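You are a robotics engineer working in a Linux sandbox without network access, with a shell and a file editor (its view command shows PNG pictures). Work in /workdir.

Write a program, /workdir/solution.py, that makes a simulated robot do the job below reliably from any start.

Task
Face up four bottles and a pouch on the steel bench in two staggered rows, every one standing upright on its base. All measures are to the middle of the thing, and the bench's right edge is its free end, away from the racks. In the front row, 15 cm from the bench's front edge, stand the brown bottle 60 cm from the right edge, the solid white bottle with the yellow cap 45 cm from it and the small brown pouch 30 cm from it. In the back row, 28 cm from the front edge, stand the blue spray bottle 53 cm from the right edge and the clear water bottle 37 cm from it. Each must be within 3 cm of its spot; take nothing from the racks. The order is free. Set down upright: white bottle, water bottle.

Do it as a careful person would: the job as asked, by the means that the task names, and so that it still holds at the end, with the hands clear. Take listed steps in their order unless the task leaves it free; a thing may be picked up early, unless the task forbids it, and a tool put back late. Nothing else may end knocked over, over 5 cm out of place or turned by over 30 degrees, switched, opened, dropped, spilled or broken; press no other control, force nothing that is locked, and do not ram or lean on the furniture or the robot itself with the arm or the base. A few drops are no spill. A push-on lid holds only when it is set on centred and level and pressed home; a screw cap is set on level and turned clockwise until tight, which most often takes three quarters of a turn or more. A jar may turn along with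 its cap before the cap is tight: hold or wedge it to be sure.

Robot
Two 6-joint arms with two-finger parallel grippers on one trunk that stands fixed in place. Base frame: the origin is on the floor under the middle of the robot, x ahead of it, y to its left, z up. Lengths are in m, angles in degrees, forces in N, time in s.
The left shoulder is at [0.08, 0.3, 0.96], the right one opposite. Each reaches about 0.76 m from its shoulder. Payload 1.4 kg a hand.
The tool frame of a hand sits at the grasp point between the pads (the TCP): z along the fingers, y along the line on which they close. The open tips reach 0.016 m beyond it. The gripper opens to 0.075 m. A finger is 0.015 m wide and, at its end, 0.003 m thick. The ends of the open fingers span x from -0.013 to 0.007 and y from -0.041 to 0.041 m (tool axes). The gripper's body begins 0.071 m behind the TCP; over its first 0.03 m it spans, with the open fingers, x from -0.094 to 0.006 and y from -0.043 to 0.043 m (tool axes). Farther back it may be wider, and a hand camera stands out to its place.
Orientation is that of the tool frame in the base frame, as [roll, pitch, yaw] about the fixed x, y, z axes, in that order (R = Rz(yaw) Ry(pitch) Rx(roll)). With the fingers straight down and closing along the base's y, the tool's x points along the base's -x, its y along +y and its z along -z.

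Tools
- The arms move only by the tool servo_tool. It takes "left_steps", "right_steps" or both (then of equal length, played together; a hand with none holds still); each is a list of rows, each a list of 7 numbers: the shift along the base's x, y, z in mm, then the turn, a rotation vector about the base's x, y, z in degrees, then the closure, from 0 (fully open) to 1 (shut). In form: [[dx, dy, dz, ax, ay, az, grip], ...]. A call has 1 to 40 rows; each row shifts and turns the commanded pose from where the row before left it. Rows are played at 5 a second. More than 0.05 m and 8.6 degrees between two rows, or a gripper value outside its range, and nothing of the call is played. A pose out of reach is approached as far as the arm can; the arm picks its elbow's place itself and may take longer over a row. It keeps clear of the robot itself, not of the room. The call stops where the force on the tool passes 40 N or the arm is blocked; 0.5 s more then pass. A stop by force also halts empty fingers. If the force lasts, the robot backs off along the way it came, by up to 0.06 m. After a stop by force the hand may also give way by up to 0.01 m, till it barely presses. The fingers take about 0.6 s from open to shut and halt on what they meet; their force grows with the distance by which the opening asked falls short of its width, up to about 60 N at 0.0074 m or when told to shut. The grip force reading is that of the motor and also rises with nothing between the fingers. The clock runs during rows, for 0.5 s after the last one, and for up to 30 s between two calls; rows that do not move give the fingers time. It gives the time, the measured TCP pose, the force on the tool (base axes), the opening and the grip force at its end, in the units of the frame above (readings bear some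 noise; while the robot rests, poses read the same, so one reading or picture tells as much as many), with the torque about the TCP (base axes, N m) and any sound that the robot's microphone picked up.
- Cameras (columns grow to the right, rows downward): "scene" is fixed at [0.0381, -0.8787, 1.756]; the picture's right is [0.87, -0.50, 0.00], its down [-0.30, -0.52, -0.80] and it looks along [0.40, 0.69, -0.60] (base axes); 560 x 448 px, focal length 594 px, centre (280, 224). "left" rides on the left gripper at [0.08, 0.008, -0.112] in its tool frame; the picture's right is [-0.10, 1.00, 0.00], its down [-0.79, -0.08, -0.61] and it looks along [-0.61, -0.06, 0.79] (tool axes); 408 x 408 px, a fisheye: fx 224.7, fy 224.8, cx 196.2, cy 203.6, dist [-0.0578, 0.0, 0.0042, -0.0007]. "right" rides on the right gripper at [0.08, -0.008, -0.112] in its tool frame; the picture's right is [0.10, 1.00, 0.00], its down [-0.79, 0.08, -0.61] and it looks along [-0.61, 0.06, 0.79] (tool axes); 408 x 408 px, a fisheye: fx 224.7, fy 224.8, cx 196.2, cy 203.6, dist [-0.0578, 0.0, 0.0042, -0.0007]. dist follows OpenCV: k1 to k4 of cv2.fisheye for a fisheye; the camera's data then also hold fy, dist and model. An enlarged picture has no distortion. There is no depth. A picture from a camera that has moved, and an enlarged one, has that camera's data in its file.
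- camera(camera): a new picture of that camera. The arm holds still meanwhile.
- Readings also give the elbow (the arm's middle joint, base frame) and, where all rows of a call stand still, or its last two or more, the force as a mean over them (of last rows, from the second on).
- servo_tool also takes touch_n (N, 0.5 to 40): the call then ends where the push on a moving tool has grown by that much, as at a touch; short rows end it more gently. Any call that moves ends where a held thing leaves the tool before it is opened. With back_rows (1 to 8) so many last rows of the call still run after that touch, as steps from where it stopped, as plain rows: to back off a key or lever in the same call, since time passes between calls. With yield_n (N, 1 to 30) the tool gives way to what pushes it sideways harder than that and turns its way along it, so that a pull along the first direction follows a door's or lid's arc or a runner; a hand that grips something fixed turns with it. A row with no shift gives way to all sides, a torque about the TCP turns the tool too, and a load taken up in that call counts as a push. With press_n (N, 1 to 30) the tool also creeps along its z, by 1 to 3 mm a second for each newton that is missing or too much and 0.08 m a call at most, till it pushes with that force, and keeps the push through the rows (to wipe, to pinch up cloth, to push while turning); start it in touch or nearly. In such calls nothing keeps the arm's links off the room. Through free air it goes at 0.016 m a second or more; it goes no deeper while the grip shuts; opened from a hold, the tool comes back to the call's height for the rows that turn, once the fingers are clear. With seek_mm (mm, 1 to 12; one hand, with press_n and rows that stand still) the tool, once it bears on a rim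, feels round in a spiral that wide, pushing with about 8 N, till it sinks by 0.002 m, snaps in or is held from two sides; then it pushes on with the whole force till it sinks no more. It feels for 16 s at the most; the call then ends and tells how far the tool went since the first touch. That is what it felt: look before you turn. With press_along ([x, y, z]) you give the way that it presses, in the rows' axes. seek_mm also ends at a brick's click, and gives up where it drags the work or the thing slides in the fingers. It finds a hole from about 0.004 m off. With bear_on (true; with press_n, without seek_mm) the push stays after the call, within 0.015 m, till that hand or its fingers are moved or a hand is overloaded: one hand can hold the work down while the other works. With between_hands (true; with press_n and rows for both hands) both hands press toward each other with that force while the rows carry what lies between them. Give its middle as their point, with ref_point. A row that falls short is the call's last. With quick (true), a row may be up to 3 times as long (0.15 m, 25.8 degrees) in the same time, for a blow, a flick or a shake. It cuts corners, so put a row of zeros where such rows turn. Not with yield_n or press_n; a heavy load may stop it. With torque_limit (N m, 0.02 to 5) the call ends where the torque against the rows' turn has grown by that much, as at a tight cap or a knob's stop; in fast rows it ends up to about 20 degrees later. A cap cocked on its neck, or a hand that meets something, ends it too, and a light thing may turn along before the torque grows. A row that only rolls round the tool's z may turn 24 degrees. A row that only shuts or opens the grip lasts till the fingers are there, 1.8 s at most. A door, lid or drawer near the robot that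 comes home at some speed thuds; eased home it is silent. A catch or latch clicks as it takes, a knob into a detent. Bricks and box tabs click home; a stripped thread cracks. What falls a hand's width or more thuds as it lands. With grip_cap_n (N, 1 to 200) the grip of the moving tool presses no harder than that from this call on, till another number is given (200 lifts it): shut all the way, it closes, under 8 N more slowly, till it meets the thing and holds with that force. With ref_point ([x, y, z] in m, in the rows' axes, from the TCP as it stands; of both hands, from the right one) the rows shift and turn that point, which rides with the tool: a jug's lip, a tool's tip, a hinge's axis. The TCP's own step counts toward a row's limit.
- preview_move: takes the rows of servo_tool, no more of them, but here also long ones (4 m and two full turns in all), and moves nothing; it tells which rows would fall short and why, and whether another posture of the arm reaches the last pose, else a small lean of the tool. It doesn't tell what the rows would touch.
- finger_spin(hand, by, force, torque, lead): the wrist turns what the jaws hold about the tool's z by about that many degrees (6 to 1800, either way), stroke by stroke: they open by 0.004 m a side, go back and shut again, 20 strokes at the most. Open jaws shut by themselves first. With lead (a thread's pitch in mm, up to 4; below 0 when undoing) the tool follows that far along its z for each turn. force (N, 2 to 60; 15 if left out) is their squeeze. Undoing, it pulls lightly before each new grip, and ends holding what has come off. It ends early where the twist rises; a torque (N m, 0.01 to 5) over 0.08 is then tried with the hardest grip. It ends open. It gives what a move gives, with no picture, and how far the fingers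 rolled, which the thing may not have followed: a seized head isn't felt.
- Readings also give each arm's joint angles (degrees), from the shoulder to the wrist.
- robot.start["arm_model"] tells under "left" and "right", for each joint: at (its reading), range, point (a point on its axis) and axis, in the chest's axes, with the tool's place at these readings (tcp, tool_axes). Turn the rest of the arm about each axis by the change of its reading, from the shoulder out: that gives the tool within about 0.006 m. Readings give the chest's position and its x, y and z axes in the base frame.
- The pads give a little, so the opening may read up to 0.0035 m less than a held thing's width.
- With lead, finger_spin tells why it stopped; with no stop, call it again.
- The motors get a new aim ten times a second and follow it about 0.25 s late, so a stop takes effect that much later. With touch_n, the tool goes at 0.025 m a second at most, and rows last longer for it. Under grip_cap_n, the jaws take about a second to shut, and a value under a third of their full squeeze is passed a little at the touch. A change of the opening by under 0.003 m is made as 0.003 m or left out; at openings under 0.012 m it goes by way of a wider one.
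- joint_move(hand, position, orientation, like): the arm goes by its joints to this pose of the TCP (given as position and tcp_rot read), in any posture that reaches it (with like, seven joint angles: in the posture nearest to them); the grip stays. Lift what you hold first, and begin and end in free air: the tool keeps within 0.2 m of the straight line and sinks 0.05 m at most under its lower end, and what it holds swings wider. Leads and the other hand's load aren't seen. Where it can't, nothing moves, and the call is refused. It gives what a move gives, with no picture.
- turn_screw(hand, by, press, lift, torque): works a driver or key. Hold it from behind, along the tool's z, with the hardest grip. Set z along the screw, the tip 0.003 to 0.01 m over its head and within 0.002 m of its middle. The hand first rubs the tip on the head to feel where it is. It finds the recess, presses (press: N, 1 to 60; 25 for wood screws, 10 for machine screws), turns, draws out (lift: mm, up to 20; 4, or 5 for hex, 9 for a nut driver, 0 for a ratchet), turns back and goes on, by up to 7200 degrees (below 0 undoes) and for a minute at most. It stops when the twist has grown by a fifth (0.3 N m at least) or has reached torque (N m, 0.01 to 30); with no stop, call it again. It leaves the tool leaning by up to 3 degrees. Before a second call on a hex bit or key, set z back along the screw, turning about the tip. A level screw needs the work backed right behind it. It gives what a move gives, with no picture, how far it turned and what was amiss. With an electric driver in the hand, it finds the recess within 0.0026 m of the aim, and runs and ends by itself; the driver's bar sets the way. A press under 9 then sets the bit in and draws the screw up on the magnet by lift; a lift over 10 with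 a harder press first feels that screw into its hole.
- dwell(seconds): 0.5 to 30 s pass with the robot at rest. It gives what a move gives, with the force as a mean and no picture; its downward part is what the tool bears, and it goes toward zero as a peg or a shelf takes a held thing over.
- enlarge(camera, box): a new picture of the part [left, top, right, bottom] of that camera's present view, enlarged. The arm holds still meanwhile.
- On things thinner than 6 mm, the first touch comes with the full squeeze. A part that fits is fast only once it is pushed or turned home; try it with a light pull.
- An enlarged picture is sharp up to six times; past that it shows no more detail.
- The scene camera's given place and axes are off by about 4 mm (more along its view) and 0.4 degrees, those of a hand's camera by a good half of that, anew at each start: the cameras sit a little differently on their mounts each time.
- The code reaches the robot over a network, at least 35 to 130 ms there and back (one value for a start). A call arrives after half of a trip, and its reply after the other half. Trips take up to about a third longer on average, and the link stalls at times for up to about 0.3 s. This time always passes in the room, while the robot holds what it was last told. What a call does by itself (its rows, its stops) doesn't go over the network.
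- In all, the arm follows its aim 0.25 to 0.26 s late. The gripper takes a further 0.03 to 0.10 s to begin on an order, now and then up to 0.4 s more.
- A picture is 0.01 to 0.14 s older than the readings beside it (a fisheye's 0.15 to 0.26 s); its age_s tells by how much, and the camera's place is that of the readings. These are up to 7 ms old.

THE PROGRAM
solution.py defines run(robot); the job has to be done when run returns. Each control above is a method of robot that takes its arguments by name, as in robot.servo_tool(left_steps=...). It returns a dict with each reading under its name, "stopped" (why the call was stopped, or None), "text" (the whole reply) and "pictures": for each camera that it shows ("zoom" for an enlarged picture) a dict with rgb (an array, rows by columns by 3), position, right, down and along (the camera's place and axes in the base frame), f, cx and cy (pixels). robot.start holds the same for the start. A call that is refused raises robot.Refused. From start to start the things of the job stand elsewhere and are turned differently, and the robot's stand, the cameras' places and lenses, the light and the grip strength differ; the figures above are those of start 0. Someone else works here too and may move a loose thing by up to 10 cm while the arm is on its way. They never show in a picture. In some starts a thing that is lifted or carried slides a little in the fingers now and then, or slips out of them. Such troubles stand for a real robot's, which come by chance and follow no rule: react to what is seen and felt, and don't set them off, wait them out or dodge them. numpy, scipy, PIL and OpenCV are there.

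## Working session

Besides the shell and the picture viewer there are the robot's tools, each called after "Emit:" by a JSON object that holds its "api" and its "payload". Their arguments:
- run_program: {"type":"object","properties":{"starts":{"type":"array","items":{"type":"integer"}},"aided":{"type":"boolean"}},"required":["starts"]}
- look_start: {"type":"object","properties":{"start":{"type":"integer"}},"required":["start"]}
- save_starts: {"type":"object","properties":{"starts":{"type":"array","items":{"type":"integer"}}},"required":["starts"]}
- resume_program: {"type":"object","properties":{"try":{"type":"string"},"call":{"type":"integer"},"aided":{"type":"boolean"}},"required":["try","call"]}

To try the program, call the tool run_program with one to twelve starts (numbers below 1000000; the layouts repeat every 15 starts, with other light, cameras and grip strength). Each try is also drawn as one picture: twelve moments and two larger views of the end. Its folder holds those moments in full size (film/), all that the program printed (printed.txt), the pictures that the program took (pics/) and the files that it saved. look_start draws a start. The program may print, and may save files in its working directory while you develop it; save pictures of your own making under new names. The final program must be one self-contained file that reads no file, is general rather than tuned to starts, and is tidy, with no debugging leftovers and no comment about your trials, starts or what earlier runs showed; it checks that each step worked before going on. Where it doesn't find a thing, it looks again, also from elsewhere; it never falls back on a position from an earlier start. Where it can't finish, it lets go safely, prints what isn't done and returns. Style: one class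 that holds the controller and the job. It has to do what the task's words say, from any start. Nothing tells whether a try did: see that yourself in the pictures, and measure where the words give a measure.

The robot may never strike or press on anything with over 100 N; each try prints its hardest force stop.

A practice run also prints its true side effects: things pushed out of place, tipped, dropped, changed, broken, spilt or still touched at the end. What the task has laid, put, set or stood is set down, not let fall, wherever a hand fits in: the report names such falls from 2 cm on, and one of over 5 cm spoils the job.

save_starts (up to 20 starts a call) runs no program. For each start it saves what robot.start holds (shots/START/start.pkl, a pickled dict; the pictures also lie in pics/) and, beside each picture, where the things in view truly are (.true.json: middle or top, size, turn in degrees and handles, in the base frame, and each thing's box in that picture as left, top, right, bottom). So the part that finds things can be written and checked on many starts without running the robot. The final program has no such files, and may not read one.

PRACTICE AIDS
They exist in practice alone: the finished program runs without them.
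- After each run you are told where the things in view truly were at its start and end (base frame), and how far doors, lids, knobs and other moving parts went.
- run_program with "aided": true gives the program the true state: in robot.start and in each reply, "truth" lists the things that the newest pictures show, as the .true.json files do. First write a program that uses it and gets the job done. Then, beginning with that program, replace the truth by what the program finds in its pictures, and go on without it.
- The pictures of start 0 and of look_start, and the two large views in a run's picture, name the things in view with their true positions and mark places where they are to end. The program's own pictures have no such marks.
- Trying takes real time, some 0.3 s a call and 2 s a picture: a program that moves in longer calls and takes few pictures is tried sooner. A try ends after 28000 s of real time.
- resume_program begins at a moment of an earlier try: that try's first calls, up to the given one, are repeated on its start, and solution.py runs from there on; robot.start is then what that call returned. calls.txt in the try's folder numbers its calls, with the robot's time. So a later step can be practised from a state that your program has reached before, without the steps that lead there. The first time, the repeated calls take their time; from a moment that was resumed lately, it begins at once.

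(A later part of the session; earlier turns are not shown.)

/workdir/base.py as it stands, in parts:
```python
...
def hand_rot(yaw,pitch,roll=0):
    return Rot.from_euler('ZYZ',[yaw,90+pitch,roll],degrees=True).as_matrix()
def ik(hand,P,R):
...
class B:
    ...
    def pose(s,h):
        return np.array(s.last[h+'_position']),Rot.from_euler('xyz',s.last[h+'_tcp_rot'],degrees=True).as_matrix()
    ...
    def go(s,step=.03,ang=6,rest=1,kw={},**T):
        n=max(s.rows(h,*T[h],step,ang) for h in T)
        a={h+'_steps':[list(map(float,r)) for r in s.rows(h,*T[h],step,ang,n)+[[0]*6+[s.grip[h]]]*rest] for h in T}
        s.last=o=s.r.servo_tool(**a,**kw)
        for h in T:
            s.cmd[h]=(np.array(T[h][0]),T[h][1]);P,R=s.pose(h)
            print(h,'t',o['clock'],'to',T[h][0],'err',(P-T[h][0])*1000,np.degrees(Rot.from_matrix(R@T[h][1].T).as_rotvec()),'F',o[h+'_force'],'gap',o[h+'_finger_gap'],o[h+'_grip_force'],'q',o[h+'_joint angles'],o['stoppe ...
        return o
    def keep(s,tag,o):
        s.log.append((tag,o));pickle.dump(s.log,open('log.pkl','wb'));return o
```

Emit:
{"api": "run_program", "payload": {"starts": [0], "aided": true}}

```text
start 0: the program crashed; ended at 6 s after 7 calls; force stops 0; side effects: none; picture: runs/003_start0/film.png
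truly, at the start (base frame, m): pine disinfectant bottle middle [0.705, 0.12, 0.992], turned -90.0 degrees; bench front strip top [0.49, 0.315, 0.9], turned -90.0 degrees; fabric whitener bottle middle [0.705, -0.02, 0.998], turned -90.0 degrees; glass cleaner spray bottle middle [0.665, 0.28, 1.02], turned 0.0 degrees; stock bench top [0.879, 0.315, 0.9], turned -90.0 degrees; water bottle middle [0.699, -0.179, 1.006], turned -86.0 degrees; small wool wash pouch middle [0.52, -0.191, 1.007], turned 0.0 degrees; spray trigger middle [0.632, 0.28, 1.1], turned to -0.0 degrees (shut 0.0, open 20.0); left cupboard door middle [0.397, 0.261, 0.499], turned to 0.0 degrees (shut 0.0, open 100.0); right cupboard door middle [0.397, -0.131, 0.499], turned to 0.0 degrees (shut 0.0, open 100.0)
truly, at the end (base frame, m): pine disinfectant bottle middle [0.705, 0.12, 0.992], turned -90.0 degrees; bench front strip top [0.49, 0.315, 0.9], turned -90.0 degrees; fabric whitener bottle middle [0.705, -0.02, 0.998], turned -90.0 degrees; glass cleaner spray bottle middle [0.665, 0.28, 1.02], turned 0.0 degrees; stock bench top [0.879, 0.315, 0.9], turned -90.0 degrees; water bottle middle [0.699, -0.179, 1.006], turned -86.0 degrees; small wool wash pouch middle [0.52, -0.191, 1.007], turned 0.0 degrees; spray trigger middle [0.632, 0.28, 1.1], turned to -0.0 degrees (shut 0.0, open 20.0); lid middle [0.699, -0.179, 1.11], turned -86.0 degrees; cream cap middle [0.705, 0.12, 1.079], turned -90.0 degrees; yellow cap middle [0.705, -0.02, 1.089], turned -90.0 degrees
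truly, parts that move: spray trigger turns from 0 (shut) to 20 (open) degrees: -0 at the start, -0 to -0 on the way, -0 at the end; left cupboard door turns from 0 (shut) to 100 (open) degrees: 0 at the start, 0 to 0 on the way, 0 at the end; right cupboard door turns from 0 (shut) to 100 (open) degrees: 0 at the start, 0 to 0 on the way, 0 at the end
4, -0.04, 0.04]
left_finger_gap: 0.075
left_grip_force: 0.0
left_joint angles: [0.0, -2.9, 0.0, 96.5, 82.2, 90.0, 0.1]
left_elbow: [0.0671, 0.3001, 1.224]
right_position: [0.2898, -0.2983, 1.0266]
right_tcp_rot: [179.9, 4.4, -179.8]
right_force: [1.5, 0.3, -0.8]
right_torque: [0.05, 0.01, -0.01]
right_finger_gap: 0.075
right_grip_force: 0.0
right_joint angles: [0.3, -2.7, 0.0, 96.0, 82.3, 89.9, 0.1]
right_elbow: [0.068, -0.3, 1.224]
left joints allow a turn about the tool's z of: [120.0, -120.0]
right joints allow a turn about the tool's z of: [120.0, -120.0]
chest position: [0.0, 0.0001, 0.96]
chest axes: [[1.0, 0.0, 0.0], [0.0, 1.0, 0.0], [0.0, 0.0, 1.0]]
dict_keys(['stopped', 'text', 'clock', 'left_position', 'left_tcp_rot', 'left_force', 'left_torque', 'left_finger_gap', 'left_grip_force', 'left_joint angles', 'left_elbow', 'right_position', 'right_tcp_rot', 'right_force', 'right_torque', 'right_finger_gap', 'right_grip_force', 'right_joint angles', 'right_elbow', "left joints allow a turn about the tool's z of", "right joints allow a turn about the tool's z of", 'chest position', 'chest axes', 'truth', 'pictures'])
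left t 2.8 to [0.29 0.3  1.03] err [-1.4  0.  -4.8] [-0.0007  0.8     0.1   ] F [-0.2, 0.0, -2.4] gap 0.075 0.0 q [0.0, -2.9, 0.0, 96.5, 82.2, 90.1, 0.1] None []
right t 2.8 to [ 0.29 -0.3   1.03] err [-0.2  1.7 -3.4] [0.0986 0.6002 0.2082] F [0.5, 0.2, -2.6] gap 0.075 0.1 q [0.3, -2.7, 0.0, 96.0, 82.3, 89.9, 0.1] None []
left t 3.8 to [0.29 0.3  1.03] err [-1.3  0.  -4.7] [-0.0007  0.8     0.1   ] F [-0.1, -0.6, -2.0] gap 0.075 0.0 q [0.0, -2.9, 0.0, 96.5, 82.2, 90.0, 0.1] None []
right t 3.8 to [ 0.29 -0.3   1.03] err [-0.1  1.7 -3.3] [0.0986 0.6002 0.2082] F [-0.2, -0.4, -1.0] gap 0.075 0.1 q [0.3, -2.7, 0.0, 96.0, 82.3, 89.9, 0.1] None []
left t 6.0 to [0.36 0.3  1.12] err [ 0.  -0.4 -0.2] [-0.0719  0.4999  0.1296] F [1.6, -0.6, 2.2] gap 0.075 0.0 q [0.1, -18.4, 0.0, 95.9, 58.0, 90.1, 0.2] None []
right t 6.0 to [ 0.36 -0.3   1.12] err [0.2 1.  0.6] [0.0706 0.5001 0.1704] F [1.5, 1.0, 1.6] gap 0.075 0.1 q [0.2, -18.3, 0.0, 95.7, 58.1, 90.0, 0.1] None []
Traceback (most recent call last):
  File "solution.py", line 52, in run
    l,tp,r,bt=t['box'];cx,cy=(l+r)/2,(tp+bt)/2;h=(bt-tp)/2+6
              ~^^^^^^^
KeyError: 'box'
```

```bash
cd /workdir; cat >> base.py <<'E'
def proj(p,X):
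    d=np.asarray(X)-p['position'];x,y,z=d@p['right'],d@p['down'],d@p['along']
    if p.get('model')=='fisheye':
        r=np.hypot(x,y)+1e-12;t=np.arctan2(r,z);k=p['dist'];t=t*(1+k[0]*t**2+k[1]*t**4+k[2]*t**6+k[3]*t**8)
        return np.stack([p['cx']+p['f']*t*x/r,p['cy']+p['fy']*t*y/r],-1)
    return np.stack([p['cx']+p['f']*x/z,p['cy']+p['f']*y/z],-1)
E
sed -i "s/l,tp,r,bt=t\['box'\];cx,cy=(l+r)\/2,(tp+bt)\/2;h=(bt-tp)\/2+6/cx,cy=map(float,proj(robot.start['pictures']['scene'],t['centre']));h=52/" e1.py; cat base.py e1.py > solution.py; ls runs/003_start0 runs/003_start0/*/; cat runs/003_start0/calls.txt | cut -c1-200
```

```text
runs/003_start0:
calls.txt
film
film.png
log.pkl
pics
printed.txt
solution.py

runs/003_start0/film/:
00_0s.png
01_0s.png
02_6s.png
03_6s.png
04_6s.png
05_6s.png
06_6s.png
07_6s.png
08_6s.png
09_6s.png
10_6s.png
11_6s.png

runs/003_start0/pics/:
000_left.json
000_left.png
000_right.json
000_right.png
000_scene.json
000_scene.png
006_scene.json
006_scene.png
007_left.json
007_left.png
008_right.json
008_right.png
1 1.8 s servo_tool
2 2.8 s servo_tool
3 3.8 s servo_tool
4 6.0 s servo_tool
5 6.1 s camera
6 6.2 s camera
7 6.3 s camera
```

Emit:
{"api": "run_program", "payload": {"starts": [0], "aided": true}}

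```text
start 0: the program ran to its end; ended at 14 s after 22 calls; force stops 0; side effects: none; picture: runs/004_start0/film.png
truly, at the start (base frame, m): pine disinfectant bottle middle [0.705, 0.12, 0.992], turned -90.0 degrees; bench front strip top [0.49, 0.315, 0.9], turned -90.0 degrees; fabric whitener bottle middle [0.705, -0.02, 0.998], turned -90.0 degrees; glass cleaner spray bottle middle [0.665, 0.28, 1.02], turned 0.0 degrees; stock bench top [0.879, 0.315, 0.9], turned -90.0 degrees; water bottle middle [0.699, -0.179, 1.006], turned -86.0 degrees; small wool wash pouch middle [0.52, -0.191, 1.007], turned 0.0 degrees; spray trigger middle [0.632, 0.28, 1.1], turned to -0.0 degrees (shut 0.0, open 20.0); left cupboard door middle [0.397, 0.261, 0.499], turned to 0.0 degrees (shut 0.0, open 100.0); right cupboard door middle [0.397, -0.131, 0.499], turned to 0.0 degrees (shut 0.0, open 100.0)
truly, at the end (base frame, m): pine disinfectant bottle middle [0.705, 0.12, 0.992], turned -90.0 degrees; fabric whitener bottle middle [0.705, -0.02, 0.998], turned -90.0 degrees; glass cleaner spray bottle middle [0.665, 0.28, 1.02], turned 0.0 degrees; stock bench top [0.879, 0.315, 0.9], turned -90.0 degrees; water bottle middle [0.699, -0.179, 1.006], turned -86.0 degrees; small wool wash pouch middle [0.52, -0.191, 1.007], turned 0.0 degrees; cream cap middle [0.705, 0.12, 1.079], turned -90.0 degrees; spray trigger middle [0.632, 0.28, 1.1], turned to -0.0 degrees (shut 0.0, open 20.0); yellow cap middle [0.705, -0.02, 1.089], turned -90.0 degrees; lid middle [0.699, -0.179, 1.11], turned -86.0 degrees; kitchen scale tare button middle [0.921, -0.043, 0.919], slid to -0.0 (shut 0.0, open 0.002); printer power switch middle [0.859,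 -0.175, 0.975], turned to 8.0 degrees (shut 8.0, open -8.0); kitchen scale middle [1.005, 0.015, 0.909], turned -88.0 degrees; measuring jug middle [0.98, 0.385, 0.972], turned -90.0 degrees
truly, parts that move: spray trigger turns from 0 (shut) to 20 (open) degrees: -0 at the start, -0 to -0 on the way, -0 at the end; left cupboard door turns from 0 (shut) to 100 (open) degrees: 0 at the start, 0 to 0 on the way, 0 at the end; right cupboard door turns from 0 (shut) to 100 (open) degrees: 0 at the start, 0 to 0 on the way, 0 at the end; kitchen scale tare button slides from 0 (shut) to 2 (open) mm: -0 at the start, -0 to -0 on the way, -0 at the end; printer power switch turns from 8 (shut) to -8 (open) degrees: 8 at the start, 8 to 8 on the way, 8 at the end
0.2984, -0.522 , -0.7991]), 'along': array([ 0.3965,  0.6937, -0.6012]), 'f': 2560.9, 'cx': 129.2, 'cy': 422.6, 'age_s': 0.048, 'rgb': (448, 560, 3)}
4.31 times; it has an f, cx and cy of its own
{'position': array([ 0.0381, -0.8787,  1.756 ]), 'right': array([ 0.8682, -0.4963,  0.    ]), 'down': array([-0.2984, -0.522 , -0.7991]), 'along': array([ 0.3965,  0.6937, -0.6012]), 'f': 2560.9, 'cx': -17.7, 'cy': 305.0, 'age_s': 0.047, 'rgb': (448, 560, 3)}
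4.31 times; it has an f, cx and cy of its own
{'position': array([ 0.0381, -0.8787,  1.756 ]), 'right': array([ 0.8682, -0.4963,  0.    ]), 'down': array([-0.2984, -0.522 , -0.7991]), 'along': array([ 0.3965,  0.6937, -0.6012]), 'f': 2560.9, 'cx': 332.6, 'cy': 572.9, 'age_s': 0.023, 'rgb': (448, 560, 3)}
4.31 times; it has an f, cx and cy of its own
{'position': array([ 0.0381, -0.8787,  1.756 ]), 'right': array([ 0.8682, -0.4963,  0.    ]), 'down': array([-0.2984, -0.522 , -0.7991]), 'along': array([ 0.3965,  0.6937, -0.6012]), 'f': 2560.9, 'cx': -204.2, 'cy': 145.2, 'age_s': 0.046, 'rgb': (448, 560, 3)}
4.31 times; it has an f, cx and cy of its own
{'position': array([ 0.0381, -0.8787,  1.756 ]), 'right': array([ 0.8682, -0.4963,  0.    ]), 'down': array([-0.2984, -0.522 , -0.7991]), 'along': array([ 0.3965,  0.6937, -0.6012]), 'f': 2560.9, 'cx': 103.4, 'cy': 4.7, 'age_s': 0.032, 'rgb': (448, 560, 3)}
left t 9.2 to [0.57 0.28 1.12] err [-1.4  0.9 -2.7] [-0.1884  0.5988  0.0248] F [-4.0, 0.8, -0.1] gap 0.075 0.0 q [3.0, 3.8, 0.0, 99.8, 2.1, 92.9, 1.0] None []
right t 9.2 to [ 0.42 -0.2   1.12] err [-1.4 -1.9  4.6] [ 0.099  -0.3002 -0.0265] F [-0.3, -2.0, 2.0] gap 0.075 0.0 q [22.5, -15.4, 0.0, 103.2, 33.9, 109.4, 11.7] None []
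left t 11.0 to [0.5  0.28 1.1 ] err [ 2.3 -0.7 -2.4] [-0.1958  0.8409  0.2295] F [2.5, -0.9, 2.9] gap 0.075 0.0 q [-1.1, -11.6, 0.0, 122.9, -10.3, 79.3, -1.7] None []
left t 12.3 to [0.5  0.2  1.09] err [0.6 1.5 2.3] [ 0.1506 -0.0418 -0.1137] F [-0.9, 0.4, 0.1] gap 0.075 0.0 q [11.3, -10.0, 0.0, 123.5, -13.4, 86.3, -0.8] None []
left t 14.2 to [0.63 0.14 1.08] err [-2.6  3.   5.2] [ 0.158  -0.6697 -0.1286] F [-6.1, 2.6, -1.6] gap 0.075 0.1 q [15.6, 19.9, 0.0, 93.1, -13.6, 90.6, -0.2] None []
2.10 times; it has an f, cx and cy of its own
{'position': array([0.5112, 0.1832, 1.0252]), 'right': array([0.2758, 0.9558, 0.1022]), 'down': array([-0.4799,  0.0449,  0.8761]), 'along': array([ 0.8328, -0.2906,  0.4711]), 'f': 471.3, 'cx': 192.7, 'cy': 321.5, 'age_s': 0.208, 'rgb': (408, 408, 3)}
```

```bash
cd /workdir; ls runs/004_start0/pics/*.png; cat > mont.py <<'E'
import sys
from PIL import Image,ImageDraw
def mont(files,out,cols=3,scale=1):
    ims=[Image.open(f).convert('RGB') for f in files]
    ims=[i.resize((int(i.width*scale),int(i.height*scale)),Image.LANCZOS) for i in ims]
    w=max(i.width for i in ims);h=max(i.height for i in ims);rows=-(-len(ims)//cols)
    W=Image.new('RGB',(w*cols,h*rows))
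    for k,i in enumerate(ims):
        ImageDraw.Draw(i).text((2,2),'/'.join(files[k].split('/')[-3::2]),fill=(255,255,0))
        W.paste(i,((k%cols)*w,(k//cols)*h))
    W.save(out)
if __name__=='__main__': mont(sys.argv[4:],sys.argv[1],int(sys.argv[2]),float(sys.argv[3]))
E
python3 mont.py pics/a.png 3 1 runs/004_start0/pics/*zoom*.png; python3 mont.py pics/b.png 3 1.3 $(ls runs/004_start0/pics/*{left,right}.png | grep -v 000_) runs/004_start0/pics/02*scene.png
```

```text
runs/004_start0/pics/000_left.png
runs/004_start0/pics/000_right.png
runs/004_start0/pics/000_scene.png
runs/004_start0/pics/006_scene.png
runs/004_start0/pics/007_left.png
runs/004_start0/pics/008_right.png
runs/004_start0/pics/009_zoom.png
runs/004_start0/pics/010_zoom.png
runs/004_start0/pics/011_zoom.png
runs/004_start0/pics/012_zoom.png
runs/004_start0/pics/013_zoom.png
runs/004_start0/pics/015_scene.png
runs/004_start0/pics/016_left.png
runs/004_start0/pics/017_right.png
runs/004_start0/pics/021_scene.png
runs/004_start0/pics/022_left.png
runs/004_start0/pics/023_zoom.png
```

View /workdir/pics/a.png

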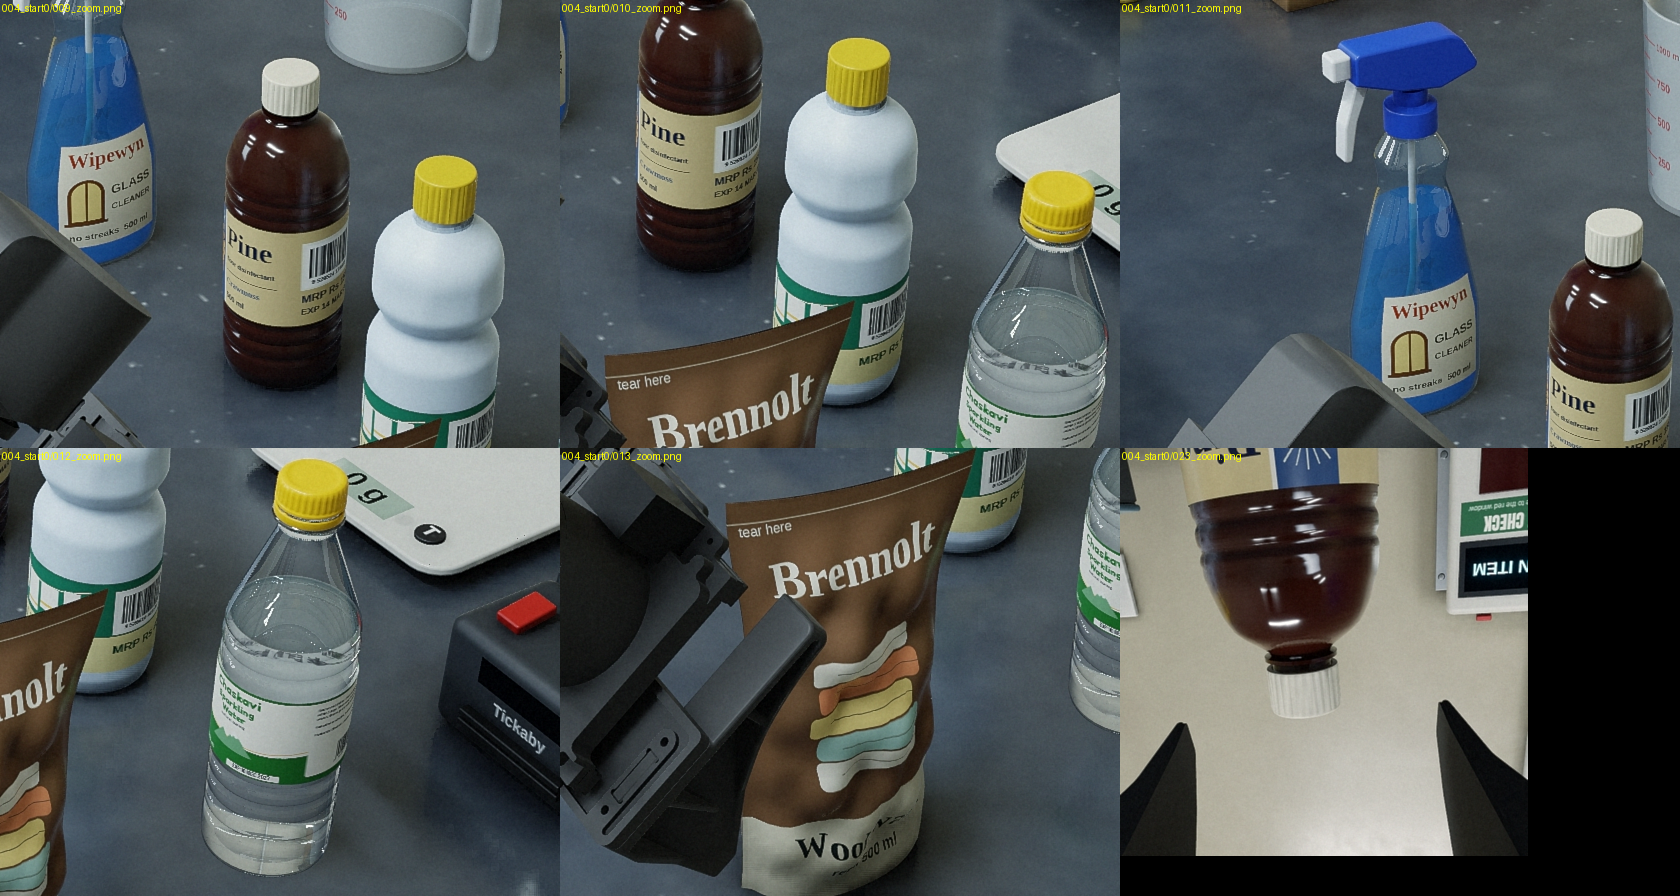

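View /workdir/pics/b.png

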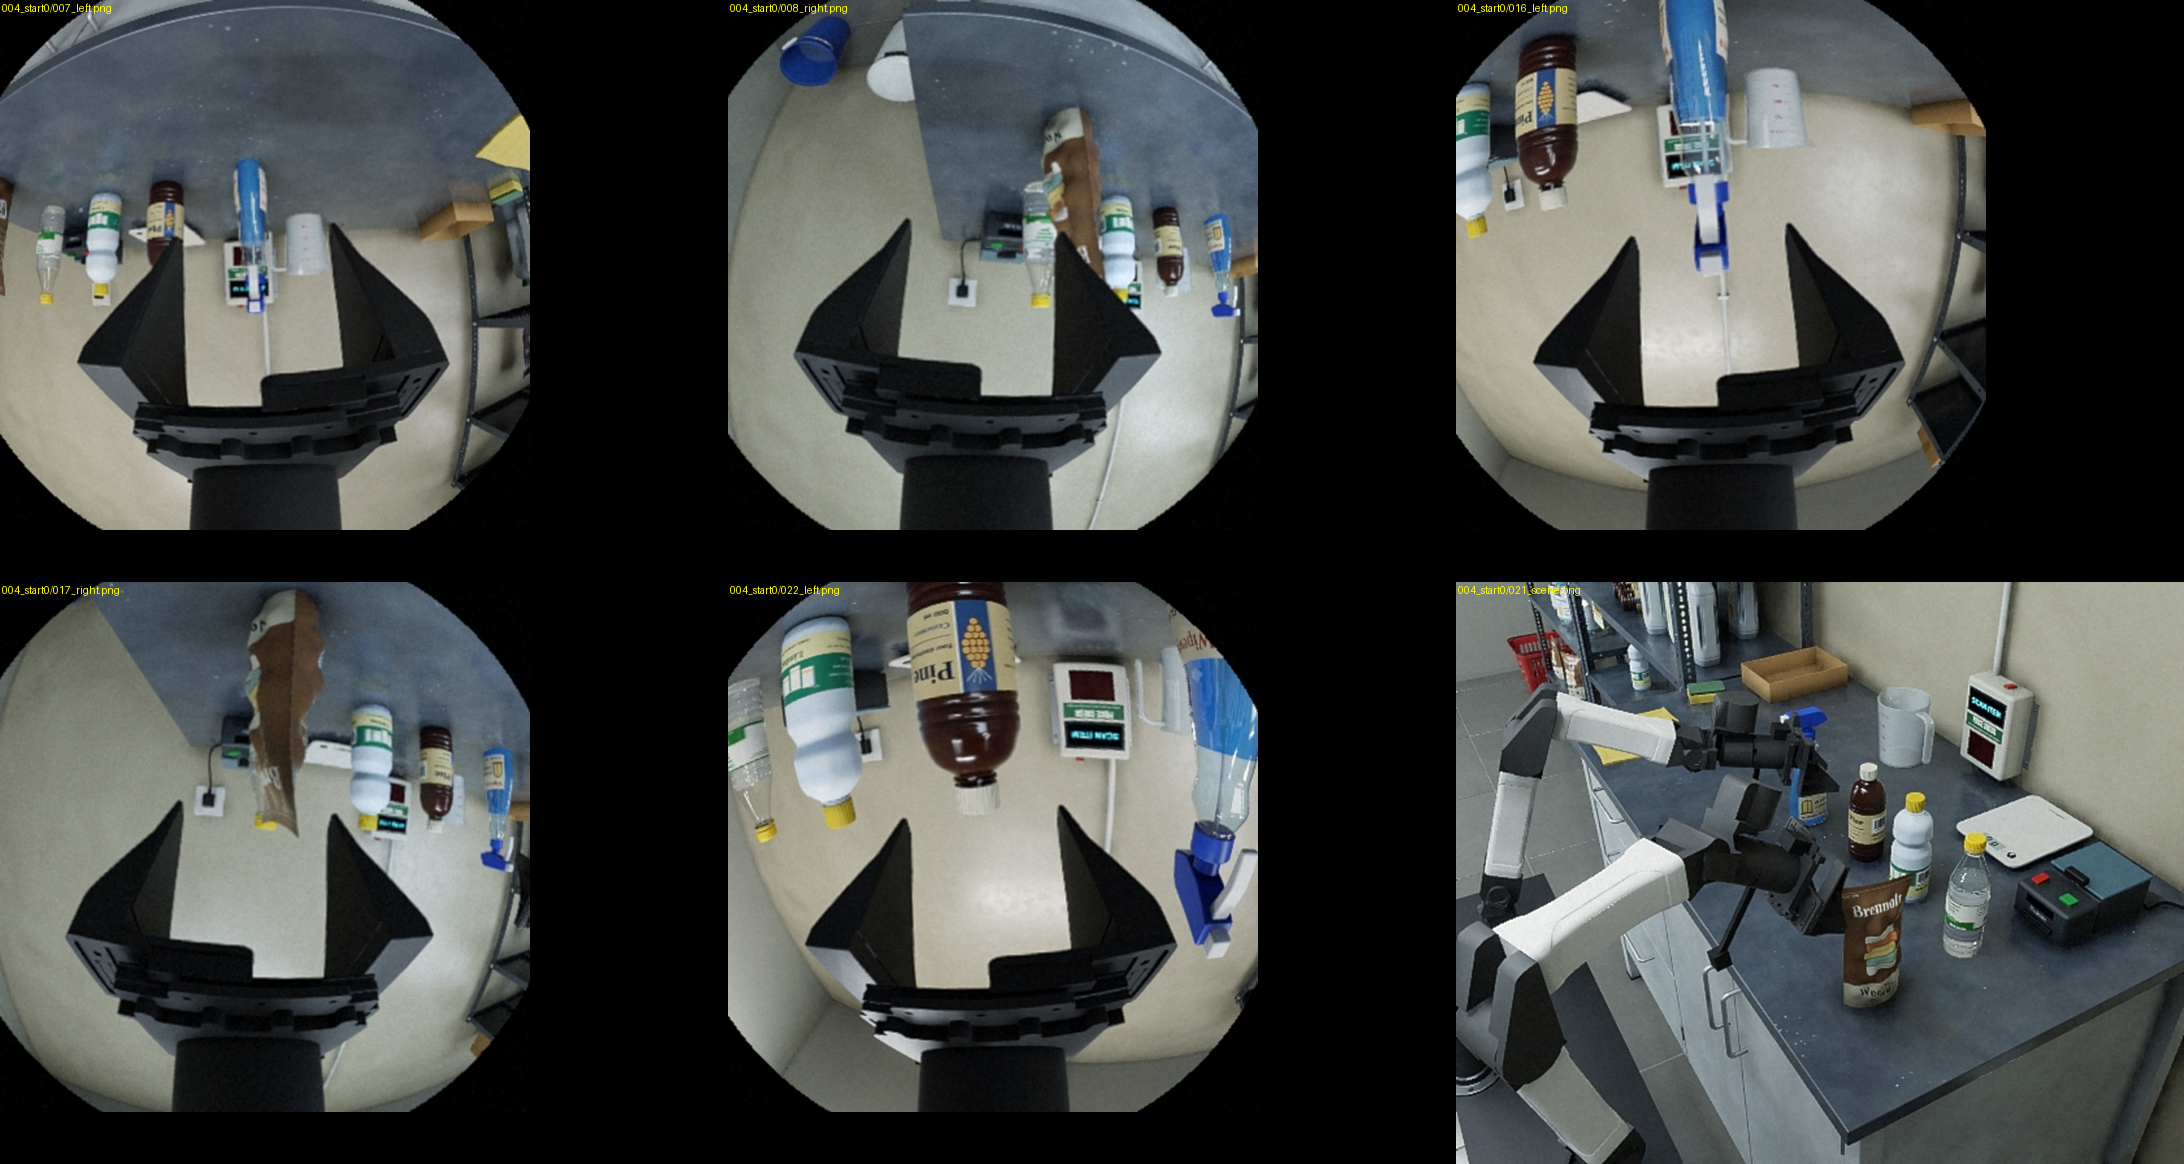

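```bash
cd /workdir; ls runs/004_start0/pics/ | head -30; python3 - <<'E'
import pickle,sys
sys.path.insert(0,'.')
from base import *
L=pickle.load(open('runs/004_start0/log.pkl','rb'))
ims=[]
for tag,o in L:
    if tag in('left','right'):
        print(tag,o.keys()); print([ (t['name'],t.get('box'),t.get('boxes')) for t in o['truth']])
        p=o['pictures'][tag];im=cv2.resize(p['rgb'][...,::-1].copy(),None,fx=2,fy=2,interpolation=cv2.INTER_CUBIC)
        def dot(X,c=(0,0,255)):
            for u in np.atleast_2d(proj(p,X)): cv2.circle(im,tuple(int(v) for v in (u*2)),2,c,-1)
        for t in o['truth']:
            if 'foot_top_z' in t and ('bottle' in t['name'] or 'pouch' in t['name']):
                dot([[*t['centre'][:2],z] for z in np.linspace(*t['foot_top_z'],5)])
        dot([[.36,y,.9] for y in np.linspace(-.375,.9,60)],(0,255,0));dot([[x,-.375,.9] for x in np.linspace(.36,1.1,40)],(0,255,0))
        P=np.array(o[tag+'_position']) if tag+'_position' in o else None
        ims.append(im)
ims.append(ims[0]*0)
cv2.imwrite('pics/a.png',np.vstack([np.hstack(ims[:3]),np.hstack(ims[3:6])]))
print(L[0][1]['text']);print(L[0][1]['truth'])
E
```

```text
000_left.json
000_left.png
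000_right.json
000_right.png
000_scene.json
000_scene.png
006_scene.json
006_scene.png
007_left.json
007_left.png
008_right.json
008_right.png
009_zoom.json
009_zoom.png
010_zoom.json
010_zoom.png
011_zoom.json
011_zoom.png
012_zoom.json
012_zoom.png
013_zoom.json
013_zoom.png
015_scene.json
015_scene.png
016_left.json
016_left.png
017_right.json
017_right.png
021_scene.json
021_scene.png
left dict_keys(['stopped', 'text', 'taken', 'truth', 'pictures'])
[('pine disinfectant bottle', None, None), ('bench front strip', None, None), ('fabric whitener bottle', None, None), ('glass cleaner spray bottle', None, None), ('stock bench', None, None), ('water bottle', None, None), ('small wool wash pouch', None, None), ('spray trigger', None, None), ('lid', None, None), ('cream cap', None, None), ('yellow cap', None, None)]
right dict_keys(['stopped', 'text', 'taken', 'truth', 'pictures'])
[('pine disinfectant bottle', None, None), ('bench front strip', None, None), ('fabric whitener bottle', None, None), ('glass cleaner spray bottle', None, None), ('stock bench', None, None), ('water bottle', None, None), ('small wool wash pouch', None, None), ('spray trigger', None, None), ('lid', None, None), ('cream cap', None, None), ('yellow cap', None, None)]
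left dict_keys(['stopped', 'text', 'taken', 'truth', 'pictures'])
[('pine disinfectant bottle', None, None), ('bench front strip', None, None), ('fabric whitener bottle', None, None), ('glass cleaner spray bottle', None, None), ('stock bench', None, None), ('water bottle', None, None), ('small wool wash pouch', None, None), ('spray trigger', None, None), ('cream cap', None, None), ('lid', None, None), ('yellow cap', None, None), ('measuring jug', None, None)]
right dict_keys(['stopped', 'text', 'taken', 'truth', 'pictures'])
[('pine disinfectant bottle', None, None), ('fabric whitener bottle', None, None), ('glass cleaner spray bottle', None, None), ('stock bench', None, None), ('water bottle', None, None), ('small wool wash pouch', None, None), ('spray trigger', None, None), ('cream cap', None, None), ('lid', None, None), ('yellow cap', None, None), ('measuring jug', None, None)]
left dict_keys(['stopped', 'text', 'taken', 'truth', 'pictures'])
[('pine disinfectant bottle', None, None), ('fabric whitener bottle', None, None), ('glass cleaner spray bottle', None, None), ('stock bench', None, None), ('water bottle', None, None), ('small wool wash pouch', None, None), ('cream cap', None, None), ('spray trigger', None, None), ('yellow cap', None, None), ('lid', None, None), ('kitchen scale tare button', None, None), ('printer power switch', None, None), ('kitchen scale', None, None), ('measuring jug', None, None)]
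taken
[{'name': 'pine disinfectant bottle', 'centre': [0.705, 0.12, 0.992], 'size': [0.068, 0.068, 0.185], 'yaw': -90.0, 'tilt': 0, 'foot_top_z': [0.9, 1.085]}, {'name': 'bench front strip', 'top': [0.49, 0.315, 0.9], 'size': [1.36, 0.26], 'yaw': -90.0}, {'name': 'fabric whitener bottle', 'centre': [0.705, -0.02, 0.998], 'size': [0.068, 0.068, 0.197], 'yaw': -90.0, 'tilt': 0, 'foot_top_z': [0.9, 1.097]}, {'name': 'glass cleaner spray bottle', 'centre': [0.665, 0.28, 1.02], 'size': [0.095, 0.052, 0.241], 'yaw': 0.0, 'tilt': 0, 'foot_top_z': [0.9, 1.141]}, {'name': 'stock bench', 'top': [0.879, 0.315, 0.9], 'size': [1.36, 0.487], 'yaw': -90.0}, {'name': 'water bottle', 'centre': [0.699, -0.179, 1.006], 'size': [0.064, 0.064, 0.213], 'yaw': -86.0, 'tilt': 0, 'foot_top_z': [0.9, 1.113]}, {'name': 'small wool wash pouch', 'centre': [0.52, -0.191, 1.007], 'size': [0.113, 0.062, 0.215], 'yaw': 0.0, 'tilt': 0, 'foot_top_z': [0.9, 1.115]}, {'name': 'spray trigger', 'centre': [0.632, 0.28, 1.1], 'handles': [[0.625, 0.28, 1.092]], 'moves': 'turns', 'axis': [0.0, -1.0, 0.0], 'pivot': [0.638, 0.28, 1.119], 'now': -0.0, 'shut_open': [0.0, 20.0]}, {'name': 'lid', 'centre': [0.699, -0.179, 1.11], 'size': [0.032, 0.032, 0.013], 'yaw': -86.0, 'tilt': 0, 'foot_top_z': [1.103, 1.116]}, {'name': 'cream cap', 'centre': [0.705, 0.12, 1.079], 'size': [0.03, 0.03, 0.019], 'yaw': -90.0, 'tilt': 0, 'foot_top_z': [1.069, 1.088]}, {'name': 'yellow cap', 'centre': [0.705, -0.02, 1.089], 'size': [0.03, 0.03, 0.022], 'yaw': -90.0, 'tilt': 0, 'foot_top_z': [1.078, 1.1]}]
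```

View /workdir/pics/a.png

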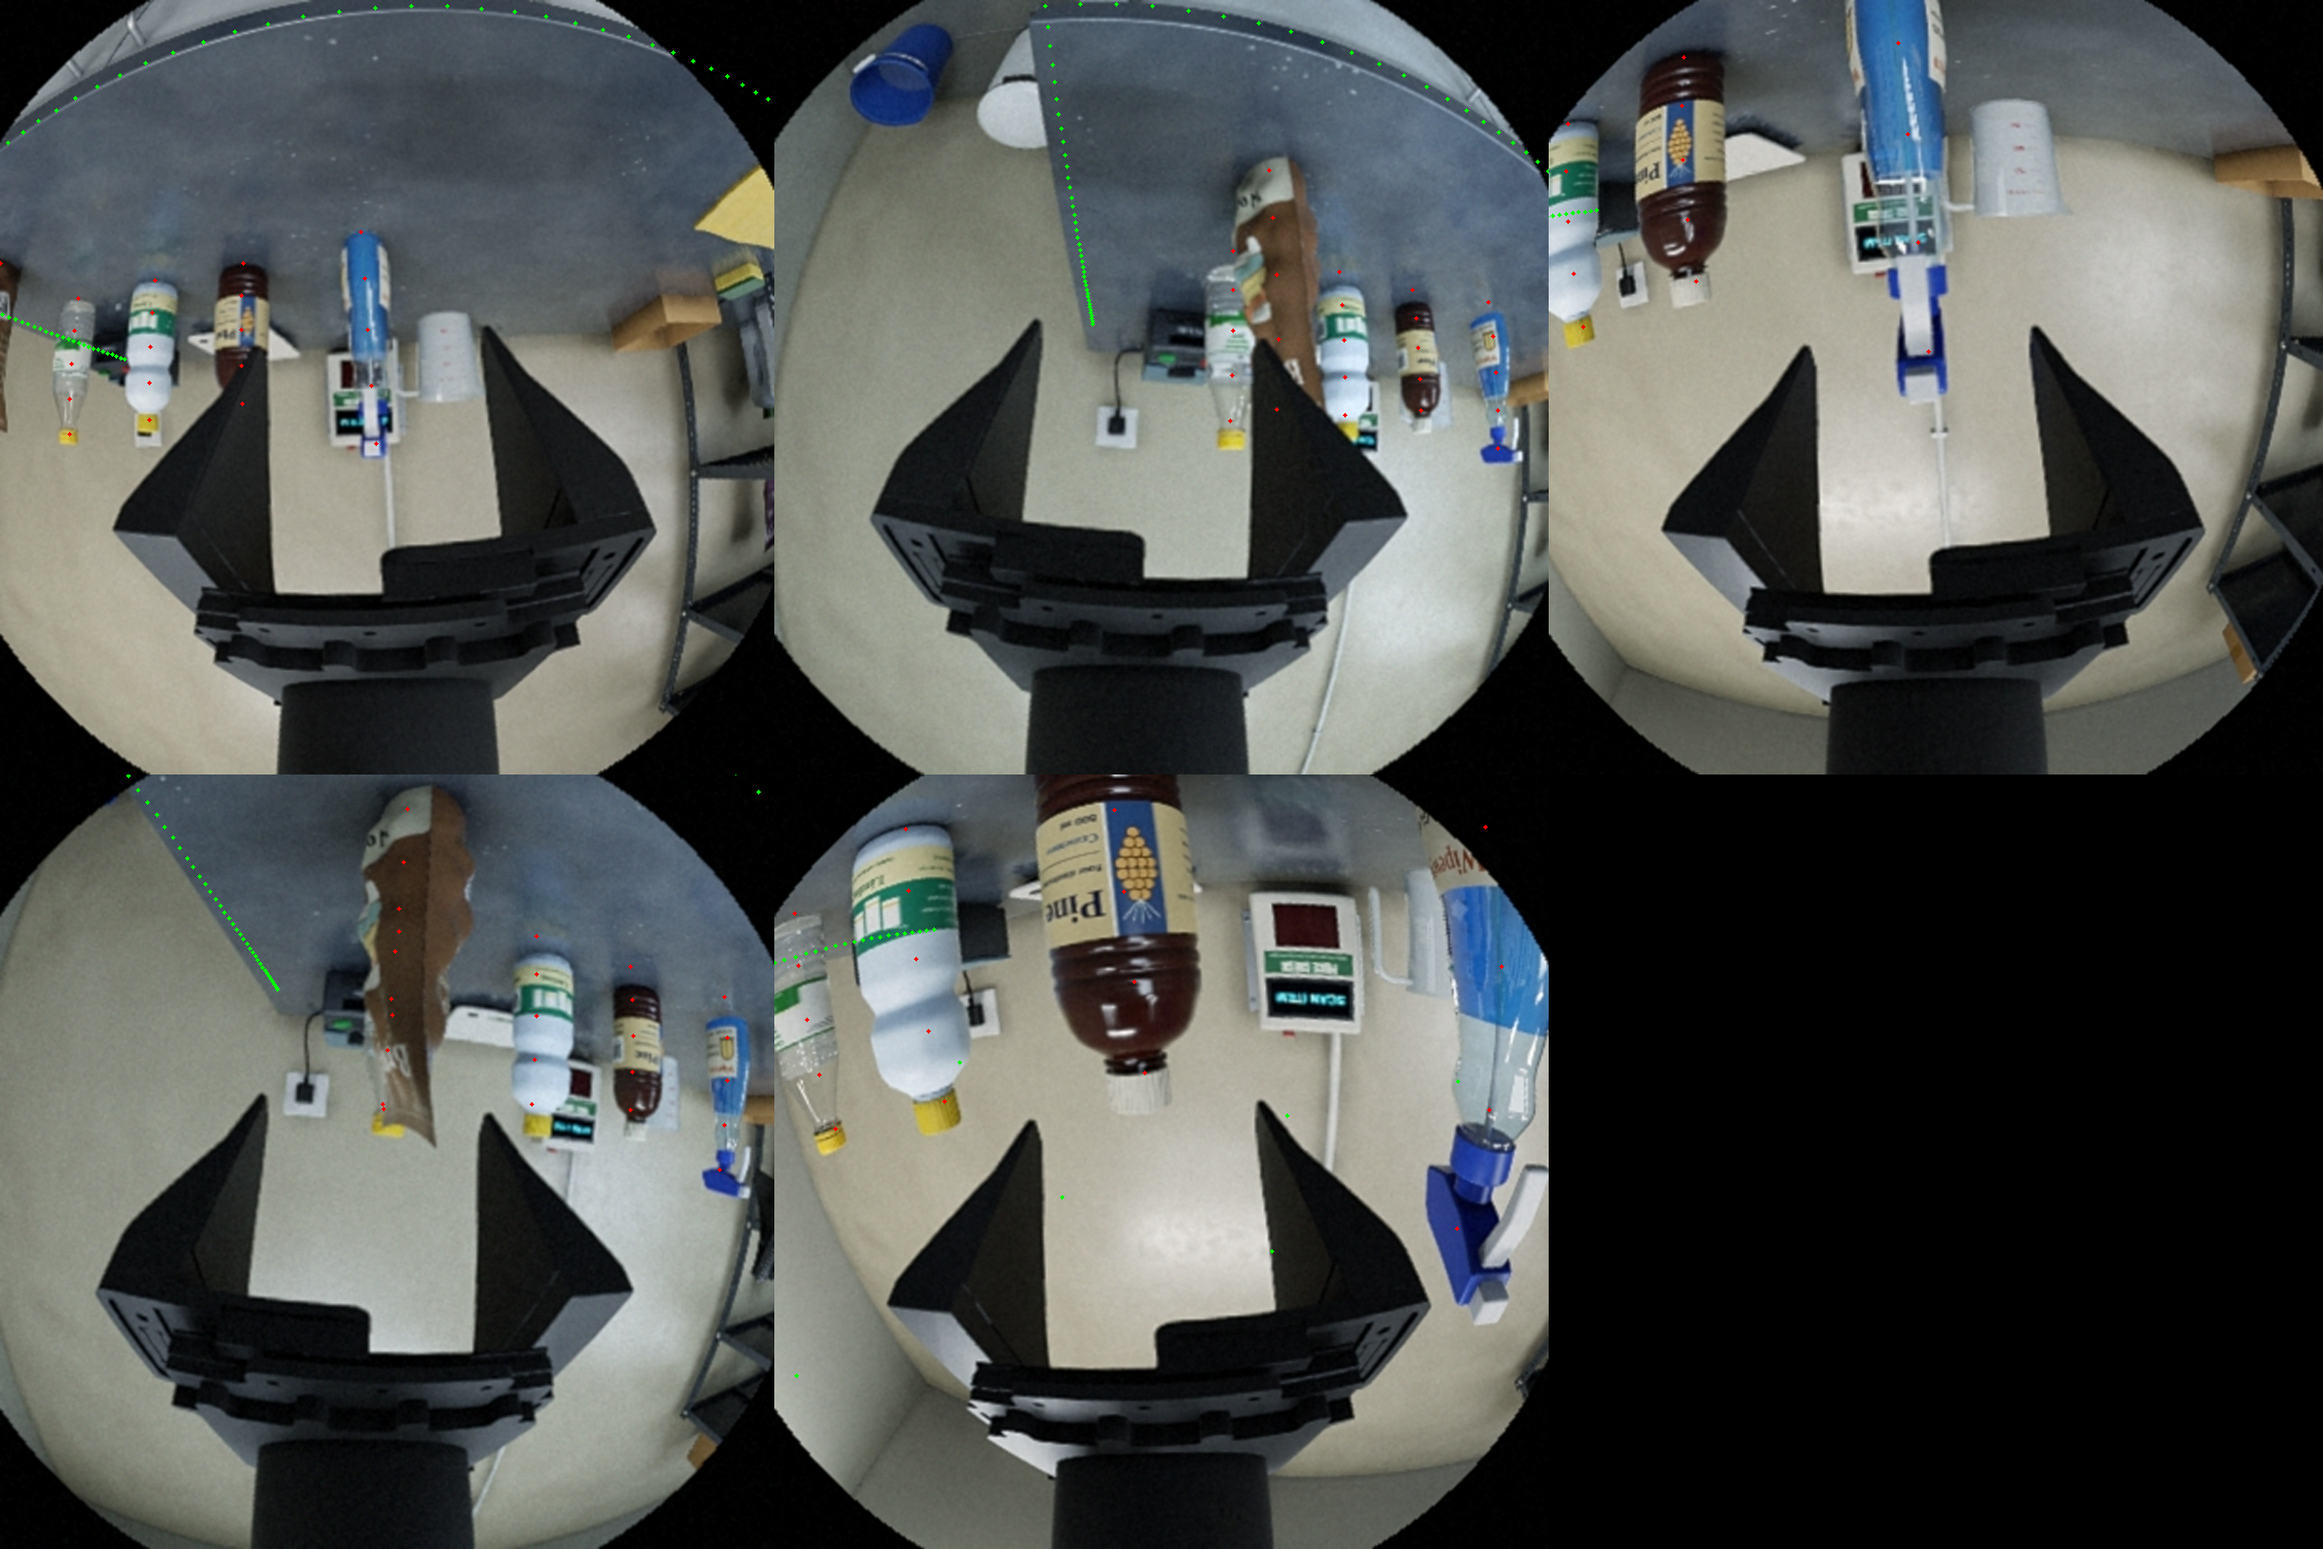

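```bash
cd /workdir; cat > e2.py <<'E'
def run(robot):
    b=B(robot);A=np.array
    T={t['name']:t for t in robot.start['truth']}
    sc=robot.start['pictures']['scene']
    def zoom(tag,X,h,cam='scene'):
        cx,cy=map(float,proj(sc,X));o=robot.enlarge(camera=cam,box=[max(0,cx-h),max(0,cy-h),min(560,cx+h),min(448,cy+h)]);o['pose']={k:b.pose(k) for k in('left','right')};b.keep(tag,o)
    b.go(left=(A([.33,.3,1.12]),hand_rot(0,60)),right=(A([.25,-.46,1.1]),hand_rot(0,60)))
    for n,t in T.items():
        if 'bottle' in n or 'pouch' in n: zoom(n,t['centre'],62)
    P=A([.42,.42,1.2])
    d=P-A([0.06,0,0])-sc['position'];d/=np.linalg.norm(d)
    zz=np.cross(d,[0,0,1]);zz/=np.linalg.norm(zz)
    R1=np.stack([np.cross(d,zz),d,zz],1)
    R2=np.stack([d,np.cross(zz,d),zz],1)
    for tag,R,g in(('side',R1,0),('top',R2,0),('topc',R2,.6),('sidec',R1,.6)):
        print(ik('left',P,R))
        b.grip['left']=g
        b.go(left=(P,R),rest=4);zoom(tag,P-.1*R[:,2],75)
    b.grip['left']=0
    b.go(left=(A([.36,.3,1.12]),hand_rot(0,30)))
    for n,t in T.items():
        if not('bottle' in n or 'pouch' in n): continue
        c=A(t['centre']);h='left' if c[1]>-.0 else 'right'
        yaw=0 if ('spray' in n or 'pouch' in n) else (-15 if h=='left' else 0)
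        back=.13
        if 'water' in n: yaw=35
        R=hand_rot(yaw,25);P=c-back*A([np.cos(np.radians(yaw)),np.sin(np.radians(yaw)),0]);P[2]=1.10
        s=1 if h=='left' else -1
        b.go(**{h:(A([.33,P[1],1.13]),R)});b.go(**{h:(P,R)},rest=3)
        o=robot.enlarge(camera=h,box=[90,20,300,230]);o['pose']={k:b.pose(k) for k in('left','right')};b.keep('hand '+n,o)
        b.go(**{h:(A([.33,P[1],1.13]),R)});b.go(**{h:(A([.33,.3*s,1.13]),hand_rot(0,30))})
E
cat base.py e2.py > solution.py
```

```text
(no output)
```

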